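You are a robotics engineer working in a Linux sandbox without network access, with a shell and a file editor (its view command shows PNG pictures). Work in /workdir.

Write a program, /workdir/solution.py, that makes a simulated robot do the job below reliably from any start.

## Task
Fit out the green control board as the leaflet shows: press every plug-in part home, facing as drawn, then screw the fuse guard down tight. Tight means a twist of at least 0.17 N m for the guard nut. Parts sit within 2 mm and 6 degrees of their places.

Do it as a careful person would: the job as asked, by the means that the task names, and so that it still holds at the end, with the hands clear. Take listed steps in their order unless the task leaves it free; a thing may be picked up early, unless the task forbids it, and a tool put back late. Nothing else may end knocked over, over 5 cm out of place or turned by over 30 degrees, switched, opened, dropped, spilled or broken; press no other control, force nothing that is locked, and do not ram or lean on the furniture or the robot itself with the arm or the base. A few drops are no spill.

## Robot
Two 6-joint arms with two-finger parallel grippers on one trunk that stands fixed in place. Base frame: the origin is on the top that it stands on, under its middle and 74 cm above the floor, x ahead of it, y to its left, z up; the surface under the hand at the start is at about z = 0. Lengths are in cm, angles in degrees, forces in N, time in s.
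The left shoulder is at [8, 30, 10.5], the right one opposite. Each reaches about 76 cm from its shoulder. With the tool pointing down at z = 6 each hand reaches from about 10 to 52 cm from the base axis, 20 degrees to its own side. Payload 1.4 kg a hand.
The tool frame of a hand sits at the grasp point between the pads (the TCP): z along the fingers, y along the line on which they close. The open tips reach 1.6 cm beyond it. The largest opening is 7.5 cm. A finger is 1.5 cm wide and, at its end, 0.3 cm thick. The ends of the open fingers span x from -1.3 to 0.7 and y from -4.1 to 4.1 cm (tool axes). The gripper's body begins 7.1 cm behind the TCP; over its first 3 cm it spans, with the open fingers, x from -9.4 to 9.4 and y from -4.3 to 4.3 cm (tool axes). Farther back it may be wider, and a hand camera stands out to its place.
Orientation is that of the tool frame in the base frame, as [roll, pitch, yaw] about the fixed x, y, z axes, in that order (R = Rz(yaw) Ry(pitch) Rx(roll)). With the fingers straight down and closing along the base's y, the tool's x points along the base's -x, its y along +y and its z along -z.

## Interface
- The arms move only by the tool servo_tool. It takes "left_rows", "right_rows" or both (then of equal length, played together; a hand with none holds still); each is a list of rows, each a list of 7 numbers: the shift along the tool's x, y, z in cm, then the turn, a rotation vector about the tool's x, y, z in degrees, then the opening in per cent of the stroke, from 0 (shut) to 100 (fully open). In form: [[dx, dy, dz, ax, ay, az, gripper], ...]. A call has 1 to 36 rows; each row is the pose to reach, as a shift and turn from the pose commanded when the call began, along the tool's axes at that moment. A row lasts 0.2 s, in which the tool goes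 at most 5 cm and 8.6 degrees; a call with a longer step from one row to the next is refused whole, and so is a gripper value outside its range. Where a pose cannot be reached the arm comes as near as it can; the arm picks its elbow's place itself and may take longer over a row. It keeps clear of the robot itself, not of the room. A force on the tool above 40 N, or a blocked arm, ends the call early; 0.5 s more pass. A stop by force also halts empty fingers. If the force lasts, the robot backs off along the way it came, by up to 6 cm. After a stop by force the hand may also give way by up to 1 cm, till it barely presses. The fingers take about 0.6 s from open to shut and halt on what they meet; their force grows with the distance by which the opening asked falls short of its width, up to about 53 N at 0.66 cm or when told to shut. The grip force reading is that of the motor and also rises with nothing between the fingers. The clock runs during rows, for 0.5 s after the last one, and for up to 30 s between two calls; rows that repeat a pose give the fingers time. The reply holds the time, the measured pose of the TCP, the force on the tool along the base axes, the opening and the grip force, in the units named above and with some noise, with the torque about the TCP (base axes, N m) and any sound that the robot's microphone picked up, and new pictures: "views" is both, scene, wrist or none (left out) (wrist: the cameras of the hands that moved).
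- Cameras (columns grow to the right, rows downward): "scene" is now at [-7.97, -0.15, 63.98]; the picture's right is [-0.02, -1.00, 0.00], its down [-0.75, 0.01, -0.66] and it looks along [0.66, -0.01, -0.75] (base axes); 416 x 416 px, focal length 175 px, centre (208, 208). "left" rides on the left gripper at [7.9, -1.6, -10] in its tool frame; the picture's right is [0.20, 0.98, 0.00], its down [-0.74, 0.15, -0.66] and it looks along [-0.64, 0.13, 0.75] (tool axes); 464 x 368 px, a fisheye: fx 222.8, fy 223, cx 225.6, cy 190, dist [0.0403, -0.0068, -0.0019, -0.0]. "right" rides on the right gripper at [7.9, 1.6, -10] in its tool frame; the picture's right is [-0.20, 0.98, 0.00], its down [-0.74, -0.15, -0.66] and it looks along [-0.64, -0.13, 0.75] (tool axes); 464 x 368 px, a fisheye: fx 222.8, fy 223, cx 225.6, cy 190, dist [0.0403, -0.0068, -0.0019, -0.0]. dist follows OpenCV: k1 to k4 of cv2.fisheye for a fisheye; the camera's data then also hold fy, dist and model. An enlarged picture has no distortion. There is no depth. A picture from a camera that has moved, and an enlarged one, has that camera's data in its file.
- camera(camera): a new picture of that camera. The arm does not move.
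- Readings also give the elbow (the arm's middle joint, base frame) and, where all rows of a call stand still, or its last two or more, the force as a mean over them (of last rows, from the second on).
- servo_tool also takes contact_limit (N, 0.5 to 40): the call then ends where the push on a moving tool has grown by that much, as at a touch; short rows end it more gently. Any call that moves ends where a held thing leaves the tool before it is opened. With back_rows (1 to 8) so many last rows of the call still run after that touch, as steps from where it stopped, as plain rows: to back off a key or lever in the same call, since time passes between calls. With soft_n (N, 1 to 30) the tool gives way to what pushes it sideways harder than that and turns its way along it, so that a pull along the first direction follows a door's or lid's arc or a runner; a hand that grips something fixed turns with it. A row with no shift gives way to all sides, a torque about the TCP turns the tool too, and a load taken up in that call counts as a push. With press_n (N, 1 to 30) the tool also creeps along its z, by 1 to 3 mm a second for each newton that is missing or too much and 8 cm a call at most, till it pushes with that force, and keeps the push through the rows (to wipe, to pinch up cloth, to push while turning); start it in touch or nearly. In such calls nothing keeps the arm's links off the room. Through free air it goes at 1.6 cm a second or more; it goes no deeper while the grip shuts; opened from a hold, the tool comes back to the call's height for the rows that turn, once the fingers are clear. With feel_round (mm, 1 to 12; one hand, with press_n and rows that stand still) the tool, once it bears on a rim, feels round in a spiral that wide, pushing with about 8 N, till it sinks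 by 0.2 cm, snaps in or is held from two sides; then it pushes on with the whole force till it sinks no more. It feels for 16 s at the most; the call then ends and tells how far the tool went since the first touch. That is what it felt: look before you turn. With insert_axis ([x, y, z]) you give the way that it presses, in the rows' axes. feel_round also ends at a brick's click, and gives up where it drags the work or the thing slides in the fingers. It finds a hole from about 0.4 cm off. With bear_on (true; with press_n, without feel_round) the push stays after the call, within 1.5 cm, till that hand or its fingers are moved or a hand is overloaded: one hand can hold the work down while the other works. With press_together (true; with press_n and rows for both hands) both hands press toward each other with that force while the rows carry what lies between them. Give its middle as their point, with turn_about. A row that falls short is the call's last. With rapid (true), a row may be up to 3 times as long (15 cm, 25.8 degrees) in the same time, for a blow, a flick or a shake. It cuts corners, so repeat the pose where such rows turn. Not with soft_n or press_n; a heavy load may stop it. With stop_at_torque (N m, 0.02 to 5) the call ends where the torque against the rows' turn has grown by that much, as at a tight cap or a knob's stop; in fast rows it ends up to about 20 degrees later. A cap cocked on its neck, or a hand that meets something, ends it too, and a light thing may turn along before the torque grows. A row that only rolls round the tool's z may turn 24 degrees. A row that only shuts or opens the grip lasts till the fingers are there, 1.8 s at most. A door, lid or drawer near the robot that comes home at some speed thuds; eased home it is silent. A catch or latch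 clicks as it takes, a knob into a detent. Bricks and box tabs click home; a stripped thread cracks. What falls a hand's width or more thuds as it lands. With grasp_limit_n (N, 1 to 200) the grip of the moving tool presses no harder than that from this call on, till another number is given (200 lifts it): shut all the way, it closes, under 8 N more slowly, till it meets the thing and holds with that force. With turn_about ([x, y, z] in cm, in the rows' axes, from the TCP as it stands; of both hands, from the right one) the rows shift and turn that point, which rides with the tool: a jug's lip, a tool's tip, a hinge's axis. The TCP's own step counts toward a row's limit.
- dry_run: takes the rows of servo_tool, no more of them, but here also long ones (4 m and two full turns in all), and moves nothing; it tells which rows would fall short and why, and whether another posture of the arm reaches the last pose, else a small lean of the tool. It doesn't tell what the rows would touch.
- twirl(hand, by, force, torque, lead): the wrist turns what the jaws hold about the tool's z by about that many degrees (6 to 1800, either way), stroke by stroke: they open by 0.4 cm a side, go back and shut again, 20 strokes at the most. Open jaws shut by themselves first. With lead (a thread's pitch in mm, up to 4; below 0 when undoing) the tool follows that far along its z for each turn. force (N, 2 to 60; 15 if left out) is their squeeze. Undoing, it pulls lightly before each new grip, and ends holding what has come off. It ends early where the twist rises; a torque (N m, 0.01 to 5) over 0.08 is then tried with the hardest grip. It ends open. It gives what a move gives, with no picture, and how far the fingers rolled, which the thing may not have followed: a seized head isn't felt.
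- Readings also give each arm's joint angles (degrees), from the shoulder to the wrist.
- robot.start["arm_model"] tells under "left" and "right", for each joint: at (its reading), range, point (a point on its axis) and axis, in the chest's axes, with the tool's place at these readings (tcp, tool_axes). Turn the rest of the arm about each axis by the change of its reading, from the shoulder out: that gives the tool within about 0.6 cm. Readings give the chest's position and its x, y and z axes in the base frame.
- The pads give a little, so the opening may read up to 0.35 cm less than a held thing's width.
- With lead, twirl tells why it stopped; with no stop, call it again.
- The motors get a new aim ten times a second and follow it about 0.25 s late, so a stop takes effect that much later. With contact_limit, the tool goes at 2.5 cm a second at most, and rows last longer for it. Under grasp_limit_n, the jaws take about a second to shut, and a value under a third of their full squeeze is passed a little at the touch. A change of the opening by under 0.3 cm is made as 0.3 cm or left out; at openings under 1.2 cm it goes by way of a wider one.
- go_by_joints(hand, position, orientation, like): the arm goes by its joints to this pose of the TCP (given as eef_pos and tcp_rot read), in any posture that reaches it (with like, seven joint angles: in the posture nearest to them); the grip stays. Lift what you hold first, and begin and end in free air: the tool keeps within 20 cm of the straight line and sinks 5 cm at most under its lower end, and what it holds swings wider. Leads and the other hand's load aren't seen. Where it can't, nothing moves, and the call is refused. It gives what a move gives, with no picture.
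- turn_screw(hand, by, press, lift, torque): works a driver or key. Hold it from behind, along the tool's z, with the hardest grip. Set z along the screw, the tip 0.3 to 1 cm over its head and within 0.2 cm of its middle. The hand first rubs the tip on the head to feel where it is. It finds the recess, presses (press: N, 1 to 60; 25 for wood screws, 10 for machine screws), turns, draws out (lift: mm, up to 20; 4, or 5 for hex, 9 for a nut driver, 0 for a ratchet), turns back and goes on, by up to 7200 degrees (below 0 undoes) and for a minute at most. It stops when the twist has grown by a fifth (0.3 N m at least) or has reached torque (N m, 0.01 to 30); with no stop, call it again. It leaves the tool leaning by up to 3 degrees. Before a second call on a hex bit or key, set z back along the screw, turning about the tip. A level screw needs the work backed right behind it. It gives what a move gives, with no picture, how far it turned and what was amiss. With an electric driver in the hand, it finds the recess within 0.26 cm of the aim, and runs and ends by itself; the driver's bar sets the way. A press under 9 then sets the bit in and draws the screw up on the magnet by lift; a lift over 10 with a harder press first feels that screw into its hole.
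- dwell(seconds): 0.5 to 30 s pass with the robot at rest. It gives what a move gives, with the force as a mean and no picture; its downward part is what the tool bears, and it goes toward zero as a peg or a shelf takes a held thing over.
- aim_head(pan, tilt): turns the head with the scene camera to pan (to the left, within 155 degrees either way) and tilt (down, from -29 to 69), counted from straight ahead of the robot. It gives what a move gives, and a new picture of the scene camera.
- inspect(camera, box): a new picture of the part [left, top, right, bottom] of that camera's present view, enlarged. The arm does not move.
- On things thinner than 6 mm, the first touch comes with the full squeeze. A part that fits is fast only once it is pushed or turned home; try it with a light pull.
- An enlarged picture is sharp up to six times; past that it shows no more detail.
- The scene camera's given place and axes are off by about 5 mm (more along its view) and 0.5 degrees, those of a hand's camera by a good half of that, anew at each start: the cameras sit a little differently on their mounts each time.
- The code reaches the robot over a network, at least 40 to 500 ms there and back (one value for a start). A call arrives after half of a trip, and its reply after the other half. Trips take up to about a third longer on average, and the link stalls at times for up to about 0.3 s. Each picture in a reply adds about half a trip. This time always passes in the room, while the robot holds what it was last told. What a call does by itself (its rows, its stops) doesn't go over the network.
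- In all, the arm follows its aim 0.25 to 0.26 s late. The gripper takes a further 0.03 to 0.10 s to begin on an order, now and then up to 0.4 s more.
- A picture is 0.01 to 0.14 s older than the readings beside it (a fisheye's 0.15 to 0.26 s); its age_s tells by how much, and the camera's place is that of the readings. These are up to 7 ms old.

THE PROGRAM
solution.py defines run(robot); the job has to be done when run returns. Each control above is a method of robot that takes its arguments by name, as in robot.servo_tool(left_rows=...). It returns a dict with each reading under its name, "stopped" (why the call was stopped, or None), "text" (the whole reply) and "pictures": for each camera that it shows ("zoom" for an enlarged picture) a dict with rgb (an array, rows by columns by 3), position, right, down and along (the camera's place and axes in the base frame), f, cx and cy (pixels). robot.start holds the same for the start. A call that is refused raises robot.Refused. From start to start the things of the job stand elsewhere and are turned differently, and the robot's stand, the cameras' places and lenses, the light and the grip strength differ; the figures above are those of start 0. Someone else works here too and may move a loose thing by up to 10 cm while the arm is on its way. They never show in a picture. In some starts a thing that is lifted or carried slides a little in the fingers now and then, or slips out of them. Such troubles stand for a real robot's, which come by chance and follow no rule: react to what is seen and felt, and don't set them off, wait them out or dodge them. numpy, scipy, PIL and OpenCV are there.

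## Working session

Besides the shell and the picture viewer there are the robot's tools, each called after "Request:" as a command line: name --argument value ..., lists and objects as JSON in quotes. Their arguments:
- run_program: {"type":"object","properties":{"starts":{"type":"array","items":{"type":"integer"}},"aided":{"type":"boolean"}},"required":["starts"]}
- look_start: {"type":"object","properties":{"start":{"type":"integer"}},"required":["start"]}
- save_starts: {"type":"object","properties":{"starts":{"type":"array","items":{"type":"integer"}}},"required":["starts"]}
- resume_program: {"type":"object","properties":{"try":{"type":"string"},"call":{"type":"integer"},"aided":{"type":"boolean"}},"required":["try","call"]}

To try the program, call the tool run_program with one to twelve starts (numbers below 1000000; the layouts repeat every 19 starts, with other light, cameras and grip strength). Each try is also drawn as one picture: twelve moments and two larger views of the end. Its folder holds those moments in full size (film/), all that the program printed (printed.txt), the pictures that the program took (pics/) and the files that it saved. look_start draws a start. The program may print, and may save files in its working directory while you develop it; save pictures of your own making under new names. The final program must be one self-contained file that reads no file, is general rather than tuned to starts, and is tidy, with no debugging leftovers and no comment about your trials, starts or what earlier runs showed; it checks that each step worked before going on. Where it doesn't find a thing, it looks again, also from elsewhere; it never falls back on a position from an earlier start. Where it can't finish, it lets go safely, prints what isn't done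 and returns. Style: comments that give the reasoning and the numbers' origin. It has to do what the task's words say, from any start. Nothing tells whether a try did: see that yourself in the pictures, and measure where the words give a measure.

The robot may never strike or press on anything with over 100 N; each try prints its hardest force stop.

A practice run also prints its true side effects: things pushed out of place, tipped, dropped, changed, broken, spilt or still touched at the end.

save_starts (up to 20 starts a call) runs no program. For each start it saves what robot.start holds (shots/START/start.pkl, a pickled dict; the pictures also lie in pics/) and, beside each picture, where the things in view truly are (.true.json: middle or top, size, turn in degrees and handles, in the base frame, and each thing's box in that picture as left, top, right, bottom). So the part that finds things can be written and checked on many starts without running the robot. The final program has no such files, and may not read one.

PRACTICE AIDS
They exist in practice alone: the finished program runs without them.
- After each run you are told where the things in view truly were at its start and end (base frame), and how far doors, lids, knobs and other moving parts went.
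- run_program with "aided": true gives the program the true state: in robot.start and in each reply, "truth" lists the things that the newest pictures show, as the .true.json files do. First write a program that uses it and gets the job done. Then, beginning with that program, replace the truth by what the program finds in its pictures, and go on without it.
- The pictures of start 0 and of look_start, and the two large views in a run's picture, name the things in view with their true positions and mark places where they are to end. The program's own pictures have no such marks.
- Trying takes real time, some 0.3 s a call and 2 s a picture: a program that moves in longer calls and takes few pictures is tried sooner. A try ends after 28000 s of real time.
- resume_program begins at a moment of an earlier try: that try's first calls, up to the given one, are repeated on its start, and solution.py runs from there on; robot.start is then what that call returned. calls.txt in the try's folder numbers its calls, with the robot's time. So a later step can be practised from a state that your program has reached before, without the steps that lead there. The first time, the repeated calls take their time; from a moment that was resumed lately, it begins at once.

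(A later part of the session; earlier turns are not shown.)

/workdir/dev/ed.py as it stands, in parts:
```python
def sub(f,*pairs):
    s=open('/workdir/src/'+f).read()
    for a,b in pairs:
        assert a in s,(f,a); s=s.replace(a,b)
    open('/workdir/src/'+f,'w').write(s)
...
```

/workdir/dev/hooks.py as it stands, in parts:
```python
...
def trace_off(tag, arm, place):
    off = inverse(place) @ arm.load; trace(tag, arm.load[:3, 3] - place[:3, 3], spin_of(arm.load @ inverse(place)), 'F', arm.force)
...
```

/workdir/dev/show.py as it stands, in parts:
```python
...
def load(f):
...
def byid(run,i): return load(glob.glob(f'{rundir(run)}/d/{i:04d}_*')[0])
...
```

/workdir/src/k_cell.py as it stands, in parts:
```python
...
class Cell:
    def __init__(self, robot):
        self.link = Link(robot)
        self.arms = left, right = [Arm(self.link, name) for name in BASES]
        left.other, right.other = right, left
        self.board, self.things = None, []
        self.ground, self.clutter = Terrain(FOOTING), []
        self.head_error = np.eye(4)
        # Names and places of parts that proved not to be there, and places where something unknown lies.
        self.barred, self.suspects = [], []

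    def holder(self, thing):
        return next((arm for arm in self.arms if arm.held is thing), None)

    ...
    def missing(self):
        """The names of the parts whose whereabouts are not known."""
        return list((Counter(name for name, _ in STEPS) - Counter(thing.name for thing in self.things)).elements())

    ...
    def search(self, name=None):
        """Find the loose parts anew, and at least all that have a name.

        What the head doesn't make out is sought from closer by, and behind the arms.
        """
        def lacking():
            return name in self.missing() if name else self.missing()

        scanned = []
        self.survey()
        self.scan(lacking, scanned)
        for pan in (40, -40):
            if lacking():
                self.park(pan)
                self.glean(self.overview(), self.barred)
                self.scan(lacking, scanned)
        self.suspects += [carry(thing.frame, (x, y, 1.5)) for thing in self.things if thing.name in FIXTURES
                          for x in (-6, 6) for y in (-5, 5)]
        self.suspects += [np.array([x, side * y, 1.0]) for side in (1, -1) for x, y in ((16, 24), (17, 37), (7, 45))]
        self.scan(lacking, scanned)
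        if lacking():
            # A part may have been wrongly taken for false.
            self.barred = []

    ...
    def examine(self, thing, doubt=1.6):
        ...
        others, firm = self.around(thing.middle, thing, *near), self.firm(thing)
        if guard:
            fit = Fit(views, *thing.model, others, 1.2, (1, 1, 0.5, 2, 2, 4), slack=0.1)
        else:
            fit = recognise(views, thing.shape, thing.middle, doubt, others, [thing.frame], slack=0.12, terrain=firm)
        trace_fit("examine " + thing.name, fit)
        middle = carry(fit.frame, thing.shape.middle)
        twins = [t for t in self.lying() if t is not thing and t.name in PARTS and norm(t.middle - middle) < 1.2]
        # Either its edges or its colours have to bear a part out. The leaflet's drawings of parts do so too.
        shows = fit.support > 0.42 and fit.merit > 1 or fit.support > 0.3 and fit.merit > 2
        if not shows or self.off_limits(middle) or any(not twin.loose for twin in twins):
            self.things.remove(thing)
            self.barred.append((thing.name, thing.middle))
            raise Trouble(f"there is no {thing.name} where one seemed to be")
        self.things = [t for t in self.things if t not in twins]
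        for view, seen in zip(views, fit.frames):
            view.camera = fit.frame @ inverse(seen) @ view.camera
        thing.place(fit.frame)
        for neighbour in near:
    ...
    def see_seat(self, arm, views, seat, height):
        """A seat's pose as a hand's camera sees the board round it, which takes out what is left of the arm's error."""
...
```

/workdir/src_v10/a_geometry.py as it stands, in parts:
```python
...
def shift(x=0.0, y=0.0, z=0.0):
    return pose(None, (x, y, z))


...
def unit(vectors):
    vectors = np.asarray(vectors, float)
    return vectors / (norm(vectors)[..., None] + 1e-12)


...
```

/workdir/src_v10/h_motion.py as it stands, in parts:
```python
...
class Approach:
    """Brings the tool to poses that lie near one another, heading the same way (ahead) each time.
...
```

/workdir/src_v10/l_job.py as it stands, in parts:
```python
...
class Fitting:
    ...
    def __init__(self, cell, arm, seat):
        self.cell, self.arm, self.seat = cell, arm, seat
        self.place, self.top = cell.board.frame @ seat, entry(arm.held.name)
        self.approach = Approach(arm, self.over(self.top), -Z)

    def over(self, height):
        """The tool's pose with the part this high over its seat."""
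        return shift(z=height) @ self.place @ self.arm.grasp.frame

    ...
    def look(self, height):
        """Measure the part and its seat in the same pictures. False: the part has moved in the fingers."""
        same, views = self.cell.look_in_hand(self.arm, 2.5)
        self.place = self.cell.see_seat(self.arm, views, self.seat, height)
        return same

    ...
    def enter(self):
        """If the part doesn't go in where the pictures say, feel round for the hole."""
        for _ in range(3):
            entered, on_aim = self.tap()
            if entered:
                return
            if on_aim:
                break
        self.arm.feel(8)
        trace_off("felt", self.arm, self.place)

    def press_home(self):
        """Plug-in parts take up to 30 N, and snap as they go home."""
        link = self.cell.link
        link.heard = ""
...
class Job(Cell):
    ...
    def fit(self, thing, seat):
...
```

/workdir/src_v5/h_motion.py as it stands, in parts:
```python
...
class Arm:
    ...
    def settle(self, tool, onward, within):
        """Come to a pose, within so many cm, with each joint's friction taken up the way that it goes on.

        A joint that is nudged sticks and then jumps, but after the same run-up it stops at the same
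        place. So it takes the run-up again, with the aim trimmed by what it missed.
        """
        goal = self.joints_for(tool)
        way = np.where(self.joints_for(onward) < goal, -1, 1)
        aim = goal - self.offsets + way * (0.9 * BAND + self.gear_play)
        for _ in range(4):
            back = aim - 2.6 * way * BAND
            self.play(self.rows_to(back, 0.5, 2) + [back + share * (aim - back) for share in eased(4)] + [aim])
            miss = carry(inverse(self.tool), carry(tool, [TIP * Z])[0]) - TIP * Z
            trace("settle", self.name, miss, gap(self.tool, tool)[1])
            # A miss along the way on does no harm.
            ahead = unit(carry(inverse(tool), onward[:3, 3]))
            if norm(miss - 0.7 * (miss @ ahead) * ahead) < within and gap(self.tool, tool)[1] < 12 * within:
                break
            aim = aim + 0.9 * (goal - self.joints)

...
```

```bash
cd /workdir; X=' go |scan|run ' ./F 029_start153 198 625 | grep -av survey | cut -c1-900 | head -90; echo ------; X=' go |scan|run ' ./F 029_start153 1697 1760 | cut -c1-700;  X=' go |scan|run ' ./F 029_start153 1900 2030 | cut -c1-500
```

```text
 198 #42 board sup 0.81
 198 #43 examine orange fuse sup 0.82 merit 7.19
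 198 #44 neighbour green fuse sup 0.82 merit 4.85
 198 #45 neighbour blue fuse sup 0.84 merit 6.81
 198 #46 follow orange fuse sup 0.84 merit 7.20
 198 STEP yellow fuse 0
 211 #47 examine yellow fuse sup 0.83 merit 6.15
 211 #48 follow yellow fuse sup 0.82 merit 6.15
 211 plan yellow fuse left 3.9 0.7 right 1.4 0.6
 211 chain 6.22 right w 2.9 dip 0.7 z [-1. 0. -0.] left w 0.9 dip 1.6 z [ 0. -0.3 -1. ]
 217 #49 follow yellow fuse sup 0.80 merit 5.49
 217 sighted [0.26 1.62]
 224 #50 follow yellow fuse sup 0.82 merit 3.83
 224 sighted [0.13 0.9 ]
 229 arrived [-0.02 0.01 -0.01] 0.46 [2.5 2.2 0.4]
 230 shut 2.82 2.90
 232 #51 follow yellow fuse sup 0.66 merit 1.81
 232 in hand [0.01 0.05 0.01] [0.3 1.81 0.45]
 232 plan yellow fuse left inf 0.7 right 0.0 0.6
 232 chain 4.80 right w 2.9 dip 0.7 z [-1. 0. -0.] left w 0.9 dip 1.6 z [ 0. -0.3 -1. ]
 239 #52 follow yellow fuse sup 0.72 merit 5.00
 239 in hand [ 0.04 0.01 -0.06] [ 0.04 -0.94 -0.04]
 244 offered [-0.12 -0.01 0.25] 2
 244 #55 follow yellow fuse sup 0.73 merit 3.36
 244 sighted [0.27 3.25]
 248 offered [-0.23 -0.05 0.22] 2
 248 #58 follow yellow fuse sup 0.73 merit 2.67
 248 sighted [0.02 0.5 ]
 253 arrived [-0.1 -0.09 0.06] 0.15 [-0.7 0.1 0.4]
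 254 shut 0.78 0.90
 257 #59 follow yellow fuse sup 0.60 merit 1.67
 257 in hand [-0.09 -0.02 -0.03] [-0.04 0.23 0.19]
 257 plan yellow fuse left 0.0 0.5 right inf 0.5
 257 chain 0.54 left w 0.9 dip 1.6 z [-0. -0.3 -1. ]
 269 #60 follow yellow fuse sup 0.67 merit 2.39
 269 in hand [ 0.01 0. -0.01] [0.03 0.54 0.22]
 269 #61 seat sup 0.85
 269 board off [ 0.03 -0.01 -0.03] [-0.34 0.04 0.05]
 280 tap [0.07 0.02 0.89] [ 0. 0.14 -0.08] F [-0.2 -1.6 11.2]
 283 tap [0.18 0.15 0.89] [ 0.02 -0.08 0.38] F [-0.1 0.5 10.1]
 286 tap [0.13 0.24 0.88] [ 0.2 -0.07 0.15] F [0.1 0.7 9.8]
 303 KEY the left tool went since the first touch [-0.01, 0.01, 0.0]
 303 feel None eft joints allow a turn about the tool's z of: [180.0, -60.0] | the left tool went since the first touch:
 304 felt [0.2 0.24 0.94] [-0.27 -0.69 -0.69] F [ 0.4 -0.4 1.8]
 306 press [-0.04 0.16 0.69] [-0.18 -0.35 -0.84] F [-0.2 1.1 18.6]
 311 #62 follow yellow fuse sup 0.69 merit 2.41
 311 in hand [ 0.01 -0. -0.01] [-0.2 0.15 0.16]
 311 #63 seat sup 0.86
 311 board off [0.09 0.01 0.03] [-0.4 -0.02 0.05]
 319 tap [-0.14 -0.02 0.66] [ 0.02 0.24 -0.13] F [0.3 0.3 8.2]
 323 tap [-0.09 -0.02 0.77] [ 0.12 0.04 -0.23] F [ 0.4 -0.9 9.3]
 326 tap [-0.01 -0.06 0.84] [ 0.06 -0.19 -0.01] F [ 0.9 -1.4 11.9]
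 343 KEY the left tool went since the first touch [-0.02, -0.01, 0.0]
 343 feel None ft joints allow a turn about the tool's z of: [180.0, -60.0] | the left tool went since the first touch: 
 344 felt [ 0.06 -0.05 0.87] [-0.1 -0.72 -0.15] F [ 0.6 -0.7 1.3]
 346 press [-0.17 -0.14 0.64] [-0.03 -0.49 -0.32] F [-0.4 1.4 19.7]
 351 #64 follow yellow fuse sup 0.65 merit 2.33
 351 in hand [-0. 0. 0.] [-0.12 0.06 0.05]
 351 #65 seat sup 0.86
 351 board off [0.07 0.03 0.02] [-0.36 -0.03 0.14]
 357 tap [-0.07 -0.07 0.79] [0.16 0.08 0.17] F [ 0.9 -0.7 10.4]
 360 tap [-0.05 -0.06 0.78] [ 0.04 0.1 -0.14] F [-0.2 -0.2 10. ]
 363 tap [ 0.04 -0.13 0.85] [-0.34 -0.11 -0.06] F [ 0.4 0.1 10.8]
 380 KEY the left tool went since the first touch [-0.01, -0.01, 0.0]
 380 feel None ft joints allow a turn about the tool's z of: [180.0, -60.0] | the left tool went since the first touch: 
 381 felt [ 0.12 -0.12 0.88] [-0.14 -0.42 -0.9 ] F [0.9 0.7 1.5]
 383 press [-0.11 -0.21 0.64] [-0.07 -0.07 -1.04] F [ 0. 0.5 19.9]
 386 STEP yellow fuse 1
 386 plan yellow fuse left 0.0 0.6 right inf 0.6
 386 chain 0.57 left w 0.9 dip 1.6 z [-0. -0.3 -1. ]
 391 #66 follow yellow fuse sup 0.65 merit 2.37
 391 in hand [ 0. -0. -0.] [0.08 0.03 0.1 ]
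 391 #67 seat sup 0.85
 391 board off [0.09 0. 0.04] [-0.35 -0.02 0.1 ]
 396 tap [ 0.01 -0.03 0.83] [ 0.18 -0.09 -0.08] F [ 0.1 -0.4 12.1]
 413 KEY the left tool went since the first touch [-0.01, 0.01, 0.0]
 413 feel None eft joints allow a turn about the tool's z of: [180.0, -60.0] | the left tool went since the first touch:
 414 felt [ 0.05 -0.04 0.86] [ 0.01 -0.51 -0.76] F [ 1. -0.5 0.7]
 416 press [-0.16 -0.09 0.64] [-0.03 -0.16 -0.87] F [ 0.4 0.2 18.1]
 422 #68 follow yellow fuse sup 0.67 merit 2.33
 422 in hand [ 0. 0. -0.01] [-0.15 -0.03 0.03]
 422 #69 seat sup 0.84
 422 board off [0.07 0.01 0.02] [-0.37 0.02 0.09]
 432 tap [0. 0.04 0.85] [0.15 0.04 0.19] F [-0.3 0.8 11.7]
 449 KEY the left tool went since the first touch [-0.01, 0.01, 0.0]
 449 feel None eft joints allow a turn about the tool's z of: [180.0, -60.0] | the left tool went since the first touch:
 450 felt [0.17 0.11 0.88] [-0.12 -0.48 -0.25] F [-0.3 0.3 0. ]
 452 press [-0.1 -0.01 0.68] [-0.05 -0.13 -0.53] F [-0.5 1.2 19.8]
 457 #70 follow yellow fuse sup 0.65 merit 2.38
 457 in hand [-0.01 -0.01 0.01] [0.06 0.06 0.41]
------
1697 #280 seat sup 0.84
1697 board off [-0.04 0.14 0.09] [-0.06 0.05 0.08]
1697 #281 seated sup 0.81 merit 1.05
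1697 seated [-0.07 -0. -0. ] [0.76 0.38 0.01]
1697 STEP standoff 0
1707 #282 examine standoff sup 0.51 merit 1.85
1707 #283 follow standoff sup 0.52 merit 1.84
1707 plan standoff left inf 3.0 right inf 1.0
1707 plan standoff left inf 3.0 right inf 1.0
1707 any pick standoff 7.00 inf
1707 any pick standoff 7.00 inf
1707 any pick standoff inf inf
1707 any pick standoff inf inf
1707 TROUBLE there is no room to pick up the standoff
1707 STEP standoff 1
1742 survey guard [ 39.4 -38. 2.3] nut [ 16.5 -21.2 0.8] nut [ 31.2 -22.3 1. ] standoff [ 50.1 -60.3 1.1] MISSI
1757 #287 examine standoff sup 0.44 merit 1.57
1757 far 0.47 1.57 0.44 1.56
1757 again 0.47 1.57 0.43 1.70
1757 #288 follow standoff sup 0.47 merit 1.57
1757 plan standoff left inf 3.0 right inf 1.0
1757 plan standoff left inf 3.0 right inf 1.0
1757 any pick standoff 7.00 inf
1757 any pick standoff 7.00 inf
1757 any pick standoff inf inf
1757 any pick standoff inf inf
1757 TROUBLE there is no room to pick up the standoff
1757 STEP standoff 2
1906 #302 examine standoff sup 0.49 merit 2.38
1906 far 0.46 2.37 0.50 2.38
1906 again 0.46 2.37 0.39 2.41
1906 #303 follow standoff sup 0.46 merit 2.37
1906 plan standoff left inf 3.0 right inf 1.0
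1906 plan standoff left inf 3.0 right inf 1.0
1906 any pick standoff 7.00 inf
1906 any pick standoff 7.00 inf
1906 any pick standoff inf inf
1906 any pick standoff inf inf
1906 TROUBLE there is no room to pick up the standoff
1906 STEP standoff 5
1940 survey guard [ 39.3 -38. 2.3] nut [ 16.5 -21.2 0.8] nut [ 31.2 -22.3 1. ] standoff [ 50.1 -59.3 1.6] MISSI
1957 #307 examine standoff sup 0.53 merit 1.76
1957 TROUBLE there is no standoff where one seemed to be
1957 STEP standoff 6
1963 survey guard [ 39.3 -38. 2.3] nut [ 16.5 -21.2 0.7] nut [ 31.2 -22.3 1. ] standoff? [ 61. -53.8 1.1] MISS
1975 #311 examine standoff sup 0.17 merit -0.18
1978 survey guard [ 39.3 -38. 2.3] nut [ 16.5 -21.2 0.7] nut [ 31.2 -22.3 1. ] MISSING standoff
1980 survey guard [ 39.3 -38. 2.3] nut [ 16.5 -21.2 0.7] nut [ 31.2 -22.3 1. ] MISSING standoff
1985 survey guard [ 39.3 -38. 2.3] nut [ 16.5 -21.2 0.7] nut [ 31.2 -22.3 1. ] MISSING standoff
1992 survey guard [ 39.3 -38. 2.3] nut [ 16.5 -21.2 0.7] nut [ 31.2 -22.3 1. ] standoff [ 17.8 -39.8 1.7] MISSI
2001 #317 examine standoff sup 0.87 merit 2.42
2001 #318 follow standoff sup 0.88 merit 2.40
2001 plan standoff left inf 3.0 right 8.4 1.0
2001 chain 15.43 right w 1.3 dip 1.0 z [-0.2 -0.4 -0.9] left w 1.3 dip 1.6 z [-0.3 0.4 0.9]
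2011 #319 follow standoff sup 0.93 merit 1.87
2011 sighted [0.2 1.37]
2014 #320 follow standoff sup 0.92 merit 1.80
2014 sighted [0.09 0.14]
2019 arrived [ 0.04 -0. 0.14] 0.35 [-0.4 1.2 1.3]
2020 shut 1.16 1.30
2022 #321 follow standoff sup 0.70 merit 0.96
2022 in hand [-0.12 0.05 0.09] [ 0.41 -0.25 0.31]
2022 plan standoff left inf 3.0 right 0.0 1.0
2022 chain 7.06 right w 1.3 dip 1.0 z [-0.3 -0.4 -0.9] left w 1.3 dip 1.6 z [-0.4 -0.3 0.9]
```

```bash
cd /workdir; X=' go |scan|run |KEY|feel None' ./F 029_start153 457 626 | grep -av survey | cut -c1-200 | tail -52; cd dev; python show.py 029_start153 60 61 282 raw x0.6
```

```text
 457 #70 follow yellow fuse sup 0.65 merit 2.38
 457 in hand [-0.01 -0.01 0.01] [0.06 0.06 0.41]
 457 #71 seat sup 0.86
 457 board off [ 0.03 0. -0.02] [-0.35 -0.01 -0.04]
 466 tap [ 0.1 -0.09 0.89] [-0.26 -0.09 0.22] F [ 0.1 -0.7 10.8]
 469 tap [ 0.06 -0.13 0.91] [-0.26 -0.09 0.2 ] F [ 1.3 -1.3 12.7]
 472 tap [ 0.03 -0.21 0.87] [-0.37 -0.1 -0.06] F [-0.9 1.1 9. ]
 490 felt [ 0.16 -0.14 0.95] [-0.64 -0.51 -0.61] F [ 0.9 -0.2 1.1]
 492 press [-0.13 -0.27 0.73] [-0.57 -0.16 -0.82] F [ 0.1 -0.1 19.9]
 495 STEP yellow fuse 2
 498 pull 1.22 [-0.9 0.3 -1.9]
 498 put down yellow fuse [40.23 3.89 3.64]
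 540 #75 examine yellow fuse sup 0.84 merit 6.85
 540 #76 follow yellow fuse sup 0.85 merit 6.85
 540 plan yellow fuse left 1.8 0.7 right 2.1 0.6
 540 chain 6.74 left w 2.9 dip 0.7 z [1. 0. 0.3] right w 0.9 dip 0.7 z [ 0. 0. -1.]
 544 #77 follow yellow fuse sup 0.86 merit 7.00
 544 sighted [0.21 1.19]
 547 #78 follow yellow fuse sup 0.81 merit 5.25
 547 sighted [0.09 0.31]
 552 arrived [ 0.07 -0.08 0.25] 0.14 [ 2.6 -1. 0.6]
 553 shut 2.82 2.90
 555 #79 follow yellow fuse sup 0.53 merit 2.65
 555 in hand [-0.09 -0.01 0.01] [-0.66 -0.04 -0.12]
 555 plan yellow fuse left 0.0 0.7 right inf 0.6
 555 chain 5.01 left w 2.9 dip 0.7 z [ 1. -0. 0.3] right w 0.9 dip 1.3 z [ 0. -0.3 -1. ]
 560 #80 follow yellow fuse sup 0.56 merit -0.04
 560 in hand [0.01 0. 0.02] [ 0.03 -0.36 -0.4 ]
 566 offered [ 0.04 0.11 -0.1 ] 2
 566 #83 follow yellow fuse sup 0.88 merit 3.87
 566 sighted [0.2 2.31]
 570 offered [0.16 0.1 0.03] 2
 570 #86 follow yellow fuse sup 0.89 merit 3.33
 570 sighted [0.04 0.21]
 574 arrived [-0.01 -0.05 0. ] 0.25 [-1. -0.2 1.3]
 575 shut 0.82 0.90
 578 #87 follow yellow fuse sup 0.64 merit 1.70
 578 in hand [-0.05 0.04 -0.11] [ 0.47 -0.96 -0.81]
 578 plan yellow fuse left inf 0.5 right 0.0 0.5
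 578 chain 0.54 right w 0.9 dip 1.3 z [ 0. -0.2 -1. ]
 590 #88 follow yellow fuse sup 0.61 merit 2.40
 590 in hand [-0.01 0.02 0.03] [-0.54 0.34 -0.28]
 590 #89 seat sup 0.84
 590 board off [-0.05 0.23 0.01] [0.14 0.07 0.11]
 601 tap [-0.06 -0.02 0.7 ] [-0.1 0.06 0.28] F [ 1.1 -0.3 8.5]
 618 felt [ 0.07 -0.08 0.51] [-0.26 -1.66 0.63] F [0.6 0.4 2. ]
 620 press [-0.12 0.02 -0.17] [-0.55 -1.13 0.97] F [ 1.2 -0.4 17. ]
 625 STEP green fuse 0
```

View /workdir/tmp/a.png

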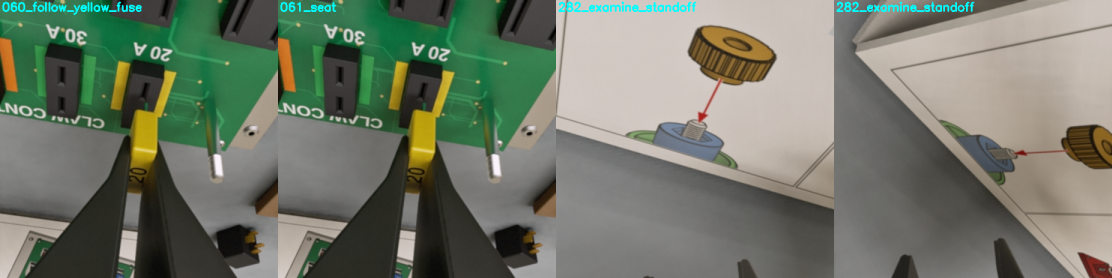

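```bash
cd /workdir/dev; python show.py 029_start153 59 62 63 88
```

```text
(no output)
```

View /workdir/tmp/a.png

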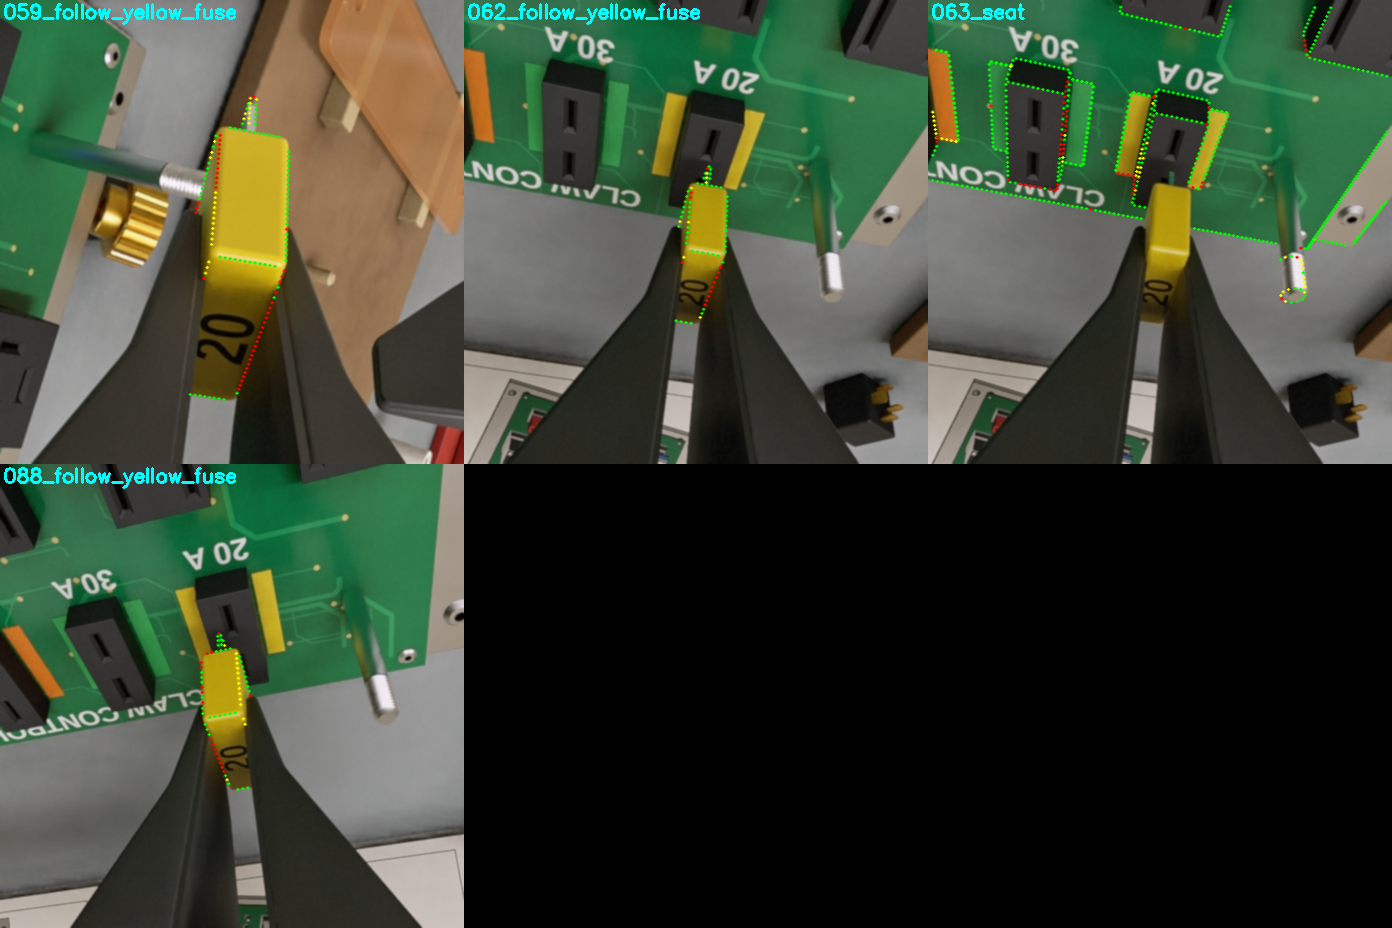

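```bash
cd /workdir; cat > /tmp/s.py <<'EOF'
import glob,re,collections
C=collections.Counter()
for r in sorted(glob.glob('runs/02[6789]*')):
    name=None; seq=''; out=[]
    for l in open(r+'/log.txt',errors='ignore'):
        w=l.split()
        if len(w)<3: continue
        if w[2]=='STEP':
            if seq.strip('|'): out.append(name[:4]+':'+seq.strip('|'))
            name=w[3]; seq=''
        elif w[2]=='tap': seq+='t'
        elif w[2]=='felt': seq+='f'
        elif w[2]=='press': seq+='p'
        elif w[2]=='board' and w[3]=='off': seq+='|'
    print(r[5:],*[o for o in out if '|' in o and not o.startswith('guar')], '/',len(out), 'felt',sum('f' in o.split(':')[1] for o in out))
EOF
python /tmp/s.py; grep -n "PINS =" -A1 src/c_models.py; sed -n '/def feel/,/def swivel/p' src/h_motion.py; sed -n '/^class Approach/,/^class Winder/p' src/h_motion.py
```

```text
026_start103 nut:tttf|tttf|tttf nut:tttf|tttf|t / 17 felt 12
026_start108 / 0 felt 0
026_start109 nut:tttf|tttf|tttf nut:tttf|tttf|tttf nut:tttf|tttf|tttf nut:tttf|tttf|tttf nut:tttf|tttf|tttf / 20 felt 14
026_start111 / 3 felt 3
027_start124 / 0 felt 0
027_start125 rela:tppp|tttppp|tppp / 17 felt 9
027_start127 proc:tttfp|tttfp|tttfp proc:tttfp|tttfp|tttfp / 19 felt 14
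027_start130 / 3 felt 3
028_start159 driv:tttfppp|tttfppp|ttfpp / 8 felt 7
028_start161 / 16 felt 9
028_start162 gree:tttfp|ttfp driv:tttfp|tttfpp driv:tfppp|ttfpp / 16 felt 11
028_start168 / 1 felt 1
029_start153 yell:tttfp|tttfp|tttfp yell:tfp|tfp|tttfp / 18 felt 12
029_start178 armi:tttfp|tttfp|tttfp / 16 felt 10
029_start180 gree:tttfppp|tp rela:tttfp|tfp proc:ttfp|tttfp / 16 felt 9
029_start187 driv:tttfp|ttfp|tttfp driv:tttfp|tfpp / 16 felt 10
8:PINS = (-0.82, 0)
9-TURNS = [spin(a * Z) for a in range(15, 360, 15)]
    def feel(self, force):
        """Let the robot feel round for the hole under what the hand holds, 3 mm wide."""
        self.link.call("servo_tool", **{self.name + "_rows": [[0] * 7] * 3}, press_n=force, feel_round=3,
                       insert_axis=(-Z @ self.tool[:3, :3]).tolist())
        trace("feel", self.link.reply["stopped"], self.link.reply["text"][-260:].replace("\n", " | "))
        self.find_aim()

    def lifts(self):
        """Pull lightly, with 5 to 10 N. False: what the hand holds is fast."""
        height = self.tool[2, 3]
        self.slide(shift(z=1.3) @ self.tool)
        trace("pull", self.tool[2, 3] - height, self.force)
        return self.tool[2, 3] - height > 0.5

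    def relax(self):
        """Stop pushing, and stay."""
        self.play(self.rows_to(self.read, 0.4, 2))


class Approach:
    """Brings the tool to poses that lie near one another, heading the same way (ahead) each time.

    A joint that is nudged sticks and then jumps, but after the same run-up it stops at about the same
    place. So each try takes the run-up anew, with the aim trimmed by what the last one missed.
    """

    def __init__(self, arm, tool, ahead):
        self.arm, self.ahead, self.gain = arm, ahead, 0.9
        self.way = np.where(arm.joints_for(shift(*ahead) @ tool) < arm.joints_for(tool), -1, 1)
        self.trim = arm.trim(arm.joints_for(tool), self.way)

    def run(self, tool, run_in=0.0, force=0.0):
        """Go to a pose, straight over the last run_in cm, at whose end it may meet something and push on it.

        Gives by how many cm the tips missed that line, and by how many they fell short.
        """
        arm, tips = self.arm, carry(tool, TIP * Z)
        if arm.leeway(arm.joints_for(tool)) < -0.5:
            raise Trouble(f"the {arm.name} arm can't reach that far")
        lengths = run_in * (1 - np.r_[0, eased(int(run_in / 0.5) + 2) if run_in else []])
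        path = arm.joints_for(pose(None, -np.outer(lengths, self.ahead)) @ tool) + self.trim
        slack = arm.lag(path[0], self.way) - arm.lag(path[0], -self.way)
        run_up = path[0] - np.outer(1 - np.r_[0, eased(4)], 1.2 * slack + 0.4 * self.way)
        end = path[-1] + arm.strain(force * self.ahead, tips)
        arm.play([*arm.rows_to(run_up[0], 0.5, 2), *run_up[1:], *path[1:], *np.linspace(path[-1], end, 3 if run_in else 4)[1:]])
        miss = tips - carry(arm.tool, TIP * Z)
        short = miss @ self.ahead
        trace_run(self, tool, run_in, force, miss, short)
        goal = shift(*-short * self.ahead) @ tool if run_in else tool
        # Part of each miss is chance, so later ones count for less.
        self.trim = self.trim + self.gain * (arm.joints_for(goal) - arm.joints)
        self.gain = max(0.65 * self.gain, 0.4)
        return norm(miss - short * self.ahead), short

    def settle(self, tool, within):
        for _ in range(3):
            aside, short = self.run(tool)
            if np.hypot(aside, 0.3 * short) < within and gap(self.arm.tool, tool)[1] < 10 * within:
                break


class Winder:
    """Turns a nut stroke by stroke, with the tool upright over it. Angles count clockwise, as seen from above.

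    The wrist's last axis lies 4.4 cm beside the fingers, so the whole arm has to go round in a small circle.
    """

    PITCH, OPEN = 0.1, 3.8

    def __init__(self, arm, place, height, terrain):
        self.arm, self.place, self.height = arm, place, height
        angles = np.arange(0, 720, 4.0)
        joints = arm.joints_for(self.tools(angles))
        free = arm.leeway(joints) > 4
        free[free] = Bulk(arm.base, joints[free], self.OPEN).room(terrain) > 0.4
        spans = np.split(angles, np.flatnonzero(np.diff(free)) + 1)[int(not free[0])::2]
        self.first, self.last = max(spans, key=len, default=angles[:1])[[0, -1]]
        self.angle, self.span = self.first, self.last - self.first
        self.approach = Approach(arm, self.tools(self.first), -Z)
        # What the torque reads while the nut runs freely, which is mostly the joints' friction.
        self.idle = [0.05]

    @property
    def twist(self):
        return self.arm.twist - np.clip(np.median(self.idle), 0, 0.12)

    def tools(self, angles, rise=0.0):
        """The nut's head is 0.5 to 1.5 cm over its underside. The pads take its upper 7 mm, in their middle."""
        turns = Rotation.from_rotvec(np.multiply.outer(angles, -Z), degrees=True).as_matrix()
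        return pose(turns @ spin(180 * Y), self.place + (self.height + rise + 0.8 + TIP) * Z) @ shift(x=0.15)

    def roll(self, angle, rise=0.0, **options):
        arm, by = self.arm, angle - self.angle
        angles = self.angle + by * np.r_[0, eased(int(abs(by) / 14) + 2)]
        path, ahead = (arm.joints_for(self.tools(angles + more, rise)) for more in (0, np.sign(by)))
        aims = path + arm.trim(path, np.tanh((ahead - path) / 0.02))
        self.angle = angle
        arm.play([*arm.rows_to(aims[0], 1.5), *aims[1:], aims[-1]], rapid=True, **options)

    def take(self, force):
        """Go back with open fingers, come down round the nut and squeeze it."""
        arm = self.arm
        arm.grip(self.OPEN)
        if self.angle != self.first:
            self.roll(self.first, 0.6)
        self.approach.settle(self.tools(self.first), 0.2)
        arm.grip(0, force)
        trace("wind", arm.width, carry(inverse(self.tools(self.first)), arm.tool[:3, 3]), self.height)
        if not 2.0 < arm.width < 2.4:
            raise Trouble("the fingers missed the nut")

    def stroke(self):
        """Turn as far as the wrist goes, with a grip that slips before the thread comes to harm. False: it resists."""
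        self.take(20)
        try:
            self.roll(self.last, stop_at_torque=0.1)
            self.idle.append(self.arm.twist)
        except Trouble:
            angles = np.arange(self.first, self.last)
            self.angle = angles[gap(self.tools(angles), self.arm.tool)[1].argmin()]
        trace("stroke", self.angle - self.first, self.arm.twist)
        self.height = max(self.height - self.PITCH * (self.angle - self.first) / 360, 0)
        return self.angle == self.last and self.twist < 0.1

    def tighten(self):
        """Turn on in small steps with the full grip. False: the twist hasn't come up to TIGHT.

        Once the nut is down, each step adds about 0.025 N m, and a reading scatters by as much.
        """
        self.take(200)
        twists = []
        for angle in np.arange(self.first + 4, min(self.last, self.first + 100), 4):
            self.roll(angle)
            twists.append(self.twist)
            trace("twist", angle - self.first, twists[-1], self.arm.aim[5] - self.arm.read[5], self.arm.force)
            if len(twists) > 2 and np.mean(twists[-3:]) > TIGHT + 0.07:
                return True
            if len(twists) > 3 and max(twists[-3:]) < 0.07:
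                return False
        # A weak grip slips short of that margin.
        return np.mean(twists[-6:]) > TIGHT + 0.02
class Approach:
    """Brings the tool to poses that lie near one another, heading the same way (ahead) each time.

    A joint that is nudged sticks and then jumps, but after the same run-up it stops at about the same
    place. So each try takes the run-up anew, with the aim trimmed by what the last one missed.
    """

    def __init__(self, arm, tool, ahead):
        self.arm, self.ahead, self.gain = arm, ahead, 0.9
        self.way = np.where(arm.joints_for(shift(*ahead) @ tool) < arm.joints_for(tool), -1, 1)
        self.trim = arm.trim(arm.joints_for(tool), self.way)

    def run(self, tool, run_in=0.0, force=0.0):
        """Go to a pose, straight over the last run_in cm, at whose end it may meet something and push on it.

        Gives by how many cm the tips missed that line, and by how many they fell short.
        """
        arm, tips = self.arm, carry(tool, TIP * Z)
        if arm.leeway(arm.joints_for(tool)) < -0.5:
            raise Trouble(f"the {arm.name} arm can't reach that far")
        lengths = run_in * (1 - np.r_[0, eased(int(run_in / 0.5) + 2) if run_in else []])
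        path = arm.joints_for(pose(None, -np.outer(lengths, self.ahead)) @ tool) + self.trim
        slack = arm.lag(path[0], self.way) - arm.lag(path[0], -self.way)
        run_up = path[0] - np.outer(1 - np.r_[0, eased(4)], 1.2 * slack + 0.4 * self.way)
        end = path[-1] + arm.strain(force * self.ahead, tips)
        arm.play([*arm.rows_to(run_up[0], 0.5, 2), *run_up[1:], *path[1:], *np.linspace(path[-1], end, 3 if run_in else 4)[1:]])
        miss = tips - carry(arm.tool, TIP * Z)
        short = miss @ self.ahead
        trace_run(self, tool, run_in, force, miss, short)
        goal = shift(*-short * self.ahead) @ tool if run_in else tool
        # Part of each miss is chance, so later ones count for less.
        self.trim = self.trim + self.gain * (arm.joints_for(goal) - arm.joints)
        self.gain = max(0.65 * self.gain, 0.4)
        return norm(miss - short * self.ahead), short

    def settle(self, tool, within):
        for _ in range(3):
            aside, short = self.run(tool)
            if np.hypot(aside, 0.3 * short) < within and gap(self.arm.tool, tool)[1] < 10 * within:
                break


class Winder:
```

```bash
cd /workdir/dev; cat > /tmp/s.py <<'EOF'
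from show import *
import re
rows=[]
for r in sorted(glob.glob('/workdir/runs/02[6789]*')):
    run=os.path.basename(r); name=None; cur=None; att=[]
    for l in open(r+'/log.txt',errors='ignore'):
        w=l.replace('[',' ').replace(']',' ').split()
        if len(w)<3: continue
        if w[2]=='STEP': name=w[3]; cur=None
        elif w[2].startswith('#') and w[3]=='follow': fid=int(w[2][1:])
        elif w[2]=='board' and w[3]=='off': cur=dict(run=run,name=name,fid=fid,taps=[],felt=None,press=[]); att.append(cur)
        elif cur and w[2]=='tap': cur['taps'].append([float(x) for x in w[3:6]]+[float(w[-1])])
        elif cur and w[2]=='felt': cur['felt']=[float(x) for x in w[3:6]]
        elif cur and w[2]=='press': cur['press'].append([float(x) for x in w[3:6]]+[float(w[-1])])
    for a in att:
        if a['name'] in('nut','guard','standoff') or not a['taps'] or not a['press']: continue
        d=byid(run,a['fid']); v=d['views'][0]; ray=unit(d['frame'][:3,3]-v.eye); h=unit(ray*[1,1,0]); s=np.cross(Z,h)
        T=np.array(a['taps']); P=np.array(a['press']); ok=P[-1,2]<0.2
        print(run[9:],a['name'][:4],'ang %2.0f'%np.degrees(np.arccos(-ray[2])),'taps',' '.join('(%+.2f %+.2f h%.2f)'%(t[:3]@h,t[:3]@s,t[2]+0.017*t[3]-0.82) for t in T[[0,-1][:len(T)]]),
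              ('felt %+.2f %+.2f z%.2f'%(a['felt']@h,a['felt']@s,a['felt'][2]) if a['felt'] else ''),'end %+.2f %+.2f z%.2f'%(P[-1,:3]@h,P[-1,:3]@s,P[-1,2]),'' if ok else 'FAIL')
        rows.append((ok,T[0,2]+0.017*T[0,3]-0.82,np.tan(np.arccos(-ray[2])),P[-1,:3]@h,P[-1,:3]@s,a['felt'] is not None,(a['felt']@h if a['felt'] else 0)))
pickle.dump(np.array(rows,float),open('/tmp/rows.pkl','wb'))
EOF
PYTHONPATH=.:$PYTHONPATH python /tmp/s.py > /tmp/o.txt; grep FAIL /tmp/o.txt; python - <<'EOF'
import pickle,numpy as np
R=pickle.load(open('/tmp/rows.pkl','rb')); ok=R[:,0]>0; f=R[:,5]>0
print(len(R),ok.sum(),(ok&f).sum())
S=R[ok&f]; print('h mean sd',S[:,1].mean(),S[:,1].std(),'end along',S[:,3].mean(),S[:,3].std(),'side',S[:,4].mean(),S[:,4].std(),'felt',S[:,6].mean(),S[:,6].std())
print(np.polyfit(S[:,1]*S[:,2],S[:,3],1),np.corrcoef(S[:,1]*S[:,2],S[:,3])[0,1],np.corrcoef(S[:,1]*S[:,2],S[:,6])[0,1])
for lo,hi in((0,.5),(.5,.9),(.9,3)):
    s=S[(S[:,2]>lo)&(S[:,2]<=hi)]; n=R[(R[:,2]>lo)&(R[:,2]<=hi)]; print(lo,len(n),'fail',(n[:,0]==0).sum(),'h',s[:,1].mean().round(2),s[:,1].std().round(2),'end',s[:,3].mean().round(2),s[:,3].std().round(2),'felt',s[:,6].mean().round(2),s[:,6].std().round(2))
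EOF
```

```text
127 proc ang 36 taps (-0.18 -0.10 h0.15) (+0.07 +0.17 h0.34) felt +0.00 +0.33 z1.06 end +0.04 +0.19 z0.92 FAIL
127 proc ang 35 taps (-0.07 +0.13 h0.47) (+0.26 -0.01 h0.47) felt +0.23 +0.08 z1.12 end +0.32 -0.14 z0.94 FAIL
127 proc ang 36 taps (-0.09 -0.14 h0.37) (-0.02 +0.11 h0.52) felt -0.02 +0.22 z1.21 end -0.00 +0.11 z1.06 FAIL
127 proc ang 37 taps (-0.23 -0.12 h0.21) (+0.14 -0.09 h0.45) felt +0.15 -0.01 z1.11 end +0.15 -0.15 z0.97 FAIL
127 proc ang 37 taps (-0.16 -0.07 h0.32) (+0.01 +0.01 h0.63) felt +0.02 +0.09 z1.16 end +0.03 -0.11 z1.00 FAIL
127 proc ang 38 taps (-0.09 -0.13 h0.29) (-0.09 -0.14 h0.22) felt -0.10 -0.10 z0.76 end -0.17 -0.17 z0.28 FAIL
162 gree ang 31 taps (-0.14 +0.06 h0.01) (+0.03 +0.25 h0.09) felt +0.08 +0.36 z0.81 end +0.01 +0.29 z0.61 FAIL
162 driv ang 48 taps (-0.05 +0.08 h0.13) (-0.14 -0.02 h0.12) felt -0.00 +0.05 z0.82 end -0.15 -0.06 z0.67 FAIL
153 yell ang 47 taps (+0.07 +0.01 h0.26) (+0.16 +0.22 h0.23) felt +0.23 +0.21 z0.94 end -0.02 +0.16 z0.69 FAIL
153 yell ang 48 taps (-0.14 +0.00 h-0.02) (-0.02 -0.06 h0.22) felt +0.05 -0.06 z0.87 end -0.19 -0.11 z0.64 FAIL
153 yell ang 48 taps (-0.08 -0.06 h0.15) (+0.02 -0.13 h0.21) felt +0.10 -0.14 z0.88 end -0.14 -0.19 z0.64 FAIL
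153 yell ang 48 taps (+0.01 -0.03 h0.22) felt +0.04 -0.05 z0.86 end -0.17 -0.07 z0.64 FAIL
153 yell ang 48 taps (+0.01 +0.04 h0.23) felt +0.18 +0.08 z0.88 end -0.10 +0.00 z0.68 FAIL
153 yell ang 48 taps (+0.09 -0.10 h0.25) (-0.00 -0.21 h0.20) felt +0.14 -0.16 z0.95 end -0.17 -0.25 z0.73 FAIL
178 armi ang 45 taps (+0.02 +0.12 h-0.05) (+0.09 -0.06 h0.13) felt +0.13 -0.22 z0.80 end +0.07 +0.05 z0.67 FAIL
178 armi ang 46 taps (+0.25 +0.00 h0.15) (-0.22 -0.03 h0.16) felt -0.22 -0.14 z0.82 end -0.21 +0.17 z0.67 FAIL
180 rela ang 46 taps (+0.17 +0.16 h0.07) (-0.25 +0.00 h0.06) felt -0.13 -0.09 z0.76 end -0.27 -0.07 z0.60 FAIL
180 proc ang 33 taps (-0.05 -0.16 h0.16) (+0.04 -0.02 h0.39) felt -0.03 +0.07 z1.03 end +0.02 -0.11 z0.88 FAIL
187 driv ang 35 taps (-0.11 +0.05 h0.12) (+0.08 +0.02 h0.28) felt +0.07 +0.05 z1.00 end +0.04 +0.02 z0.85 FAIL
187 driv ang 36 taps (-0.12 +0.06 h0.12) (+0.02 +0.03 h0.31) felt +0.05 +0.01 z1.00 end +0.02 -0.02 z0.85 FAIL
187 driv ang 33 taps (-0.03 -0.13 h0.24) (+0.12 +0.03 h0.12) felt +0.08 +0.00 z0.79 end +0.10 +0.04 z0.66 FAIL
163 142 114
h mean sd 0.02111491228070182 0.08992524988621142 end along -0.05717526537182587 0.15241137010770495 side 0.008640348745762775 0.14860138230459846 felt 0.003603909170187381 0.1037291578140789
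[-0.17906509 -0.05445684] -0.09476209862997882 -0.008856422076523651
0 6 fail 0 h 0.07 0.1 end 0.24 0.18 felt -0.13 0.06
0.5 85 fail 11 h 0.02 0.09 end -0.01 0.1 felt -0.05 0.06
0.9 72 fail 10 h 0.01 0.09 end -0.12 0.16 felt 0.07 0.1
```

```bash
cd /workdir/dev; cat > /tmp/e.py <<'EOF'
from ed import *
sub('k_cell.py',
('''        self.barred, self.suspects = [], []
''','''        self.barred, self.suspects = [], []
        # The names of parts that a whole search didn't find, and of which a poorer view will have to do.
        self.elusive = set()
'''),
('''            return name in self.missing() if name else self.missing()
''','''            return {missing for missing in self.missing() if name in (missing, None)}
'''),
('''        if lacking():
            # A part may have been wrongly taken for false.
            self.barred = []
''','''        self.elusive |= lacking()
        self.barred = [(other, place) for other, place in self.barred if other not in lacking()]
'''),
('''        # Either its edges or its colours have to bear a part out. The leaflet's drawings of parts do so too.
        shows = fit.support > 0.42 and fit.merit > 1 or fit.support > 0.3 and fit.merit > 2
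        if not shows or''','''        # Half of a part's outline may be found in any corner or drawing, but a wedged part shows no more either.
        least = 0.3 if guard or thing.name in self.elusive else 0.6
        shows = fit.support > least and fit.merit > (1 if fit.support > 0.42 else 2)
        if not shows or'''))
sub('l_job.py',
('''        self.approach = Approach(arm, self.over(self.top), -Z)
''','''        self.approach = Approach(arm, self.over(self.top), -Z)
        # Where touch has shown the seat to be, from where the pictures put it.
        self.error = np.zeros(3)
'''),
('''        self.place = self.cell.see_seat(self.arm, views, self.seat, height)
''','''        self.place = shift(*self.error) @ self.cell.see_seat(self.arm, views, self.seat, height)
'''),
('''        for _ in range(3):
            self.approach.run(self.over(self.top + 1.2))
''','''        for _ in range(4):
            self.approach.run(self.over(self.top + 1.2))
'''),
('''        trace_off("felt", self.arm, self.place)
''','''        trace_off("felt", self.arm, self.place)
        # Pictures err most along the line of sight, so a part that stands too high is off to the side as well.
        sight = self.arm.load[:3, 3] - (self.arm.tool @ self.arm.mount)[:3, 3]
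        self.error += np.clip(self.height - self.top + 0.06, 0, 0.4) * sight / sight[2]
'''))
EOF
PYTHONPATH=.:$PYTHONPATH python /tmp/e.py; cd ..; grep -n "mount" src/h_motion.py | head -4; X='scan|run ' ./F 029_start180 255 330 | grep -av survey | cut -c1-170 | tail -22;  X=' go |scan|run |KEY|feel None' ./F 029_start180 1610 1660 | grep -av survey | cut -c1-170; grep -a -A14 "TROUBLE the left arm has no" runs/029_start180/log.txt | cut -c1-140 | head -20
```

```text
63:        self.given_mount = inverse(read_pose(link.reply, name)) @ camera_pose(self.lens)
64:        self.base, self.mount = BASES[name], self.given_mount
111:        return self.tool @ self.mount
 290 go left 2 [-66.11 -2.94 125.77 2.18 33.31 93.33]
 296 #51 follow green fuse sup 0.80 merit 5.83
 296 in hand [-0.01 -0. 0.02] [ 0.49 -0.13 0.42]
 296 go right 1 [29.21 15.25 68.9 79.3 23.53 55.97]
 301 offered [ 0.12 0.13 -0.02] 2
 301 #54 follow green fuse sup 0.84 merit 2.17
 301 sighted [0.09 1.28]
 306 offered [0.07 0.19 0.06] 2
 306 #57 follow green fuse sup 0.77 merit 2.11
 306 sighted [0.03 0.28]
 312 arrived [-0. -0.06 -0.08] 0.26 [ 0.6 -0.7 0.6]
 313 shut 2.80 2.90
 316 #58 follow green fuse sup 0.69 merit 2.73
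 316 in hand [ 0.02 0.01 -0.01] [0.31 2.47 0.31]
 316 plan green fuse left inf 0.6 right 0.0 0.6
 316 chain 0.56 right w 2.9 dip 1.6 z [-0.3 -0. -1. ]
 316 TROUBLE the left arm has no free way
 316 STEP green fuse 1
 316 plan green fuse left inf 0.6 right 0.0 0.6
 316 chain 0.56 right w 2.9 dip 1.6 z [-0.3 -0. -1. ]
 316 go left 4 [ 0. -40. 85. 10. 0. 0.]
 329 go right 2 [ 41.27 28.27 65.08 75.96 14.09 -47.57]
1618 #237 follow standoff sup 0.69 merit 1.96
1618 in hand [-0.01 0. 0.02] [ 0.17 0.14 -0.04]
1618 #238 seat sup 0.92
1618 board off [-0. 0.09 0.09] [0.09 0.15 0.04]
1625 tap [-0.04 0.06 4.03] [-0.1 0.05 0.06] F [3.1 2.9 0.9]
1628 slid [-0.04 0.1 0.32] [ 0.13 -0.36 0.03] F [1.6 1.2 2.6]
1630 press [-0.1 0.1 0.03] [-0.05 -0.25 0.03] F [-0.4 -1.8 4.2]
1636 #239 seat sup 0.80
1636 board off [ 0.04 -0.05 -0.04] [-0.27 0.45 -0.1 ]
1636 #240 seated sup 0.65 merit 0.02
1636 seated [-0.06 0. 0. ] [ 0.6 1.49 -0.03]
1636 TROUBLE the standoff hasn't stayed in its seat
1636 STEP standoff 1
1649 #241 seat sup 0.71
1649 board off [-0.02 -0.08 0.06] [ 0.03 -0.24 -0.09]
1649 #242 seated sup 0.63 merit 1.33
1649 seated [-0.05 0.01 -0.02] [ 0.27 1.28 -0.13]
1655 STEP standoff 0
 316 c153 TROUBLE the left arm has no free way
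 316 c153 STEP green fuse 1
 316 c153 plan green fuse left inf 0.6 right 0.0 0.6
 316 c153 chain 0.56 right w 2.9 dip 1.6 z [-0.3 -0.  -1. ]
 316 c153 go left 4 [  0. -40.  85.  10.   0.   0.]
 329 c157 go right 2 [ 41.27  28.27  65.08  75.96  14.09 -47.57]
 337 c160 run right 0.0 aside 0.06 short 0.04 ang 0.26
 337 c161 facings green fuse 40.15 narrow 0.67 2.97 wide 0.67 2.97
 337 c161   #59 follow green fuse sup 0.67 merit 2.97
 337 c161 in hand [-0.04  0.01 -0.  ] [-0.23 -3.12 -0.03]
 337 c161   #60 seat sup 0.77
 337 c161 board off [-0.06  0.18  0.1 ] [0.08 0.12 0.2 ]
 341 c162 run right 0.0 aside 0.15 short 0.02 ang 0.34
 343 c163 run right 0.0 aside 0.11 short -0.04 ang 0.39
 346 c164 run right 0.8 aside 0.23 short 0.22 ang 0.52
```

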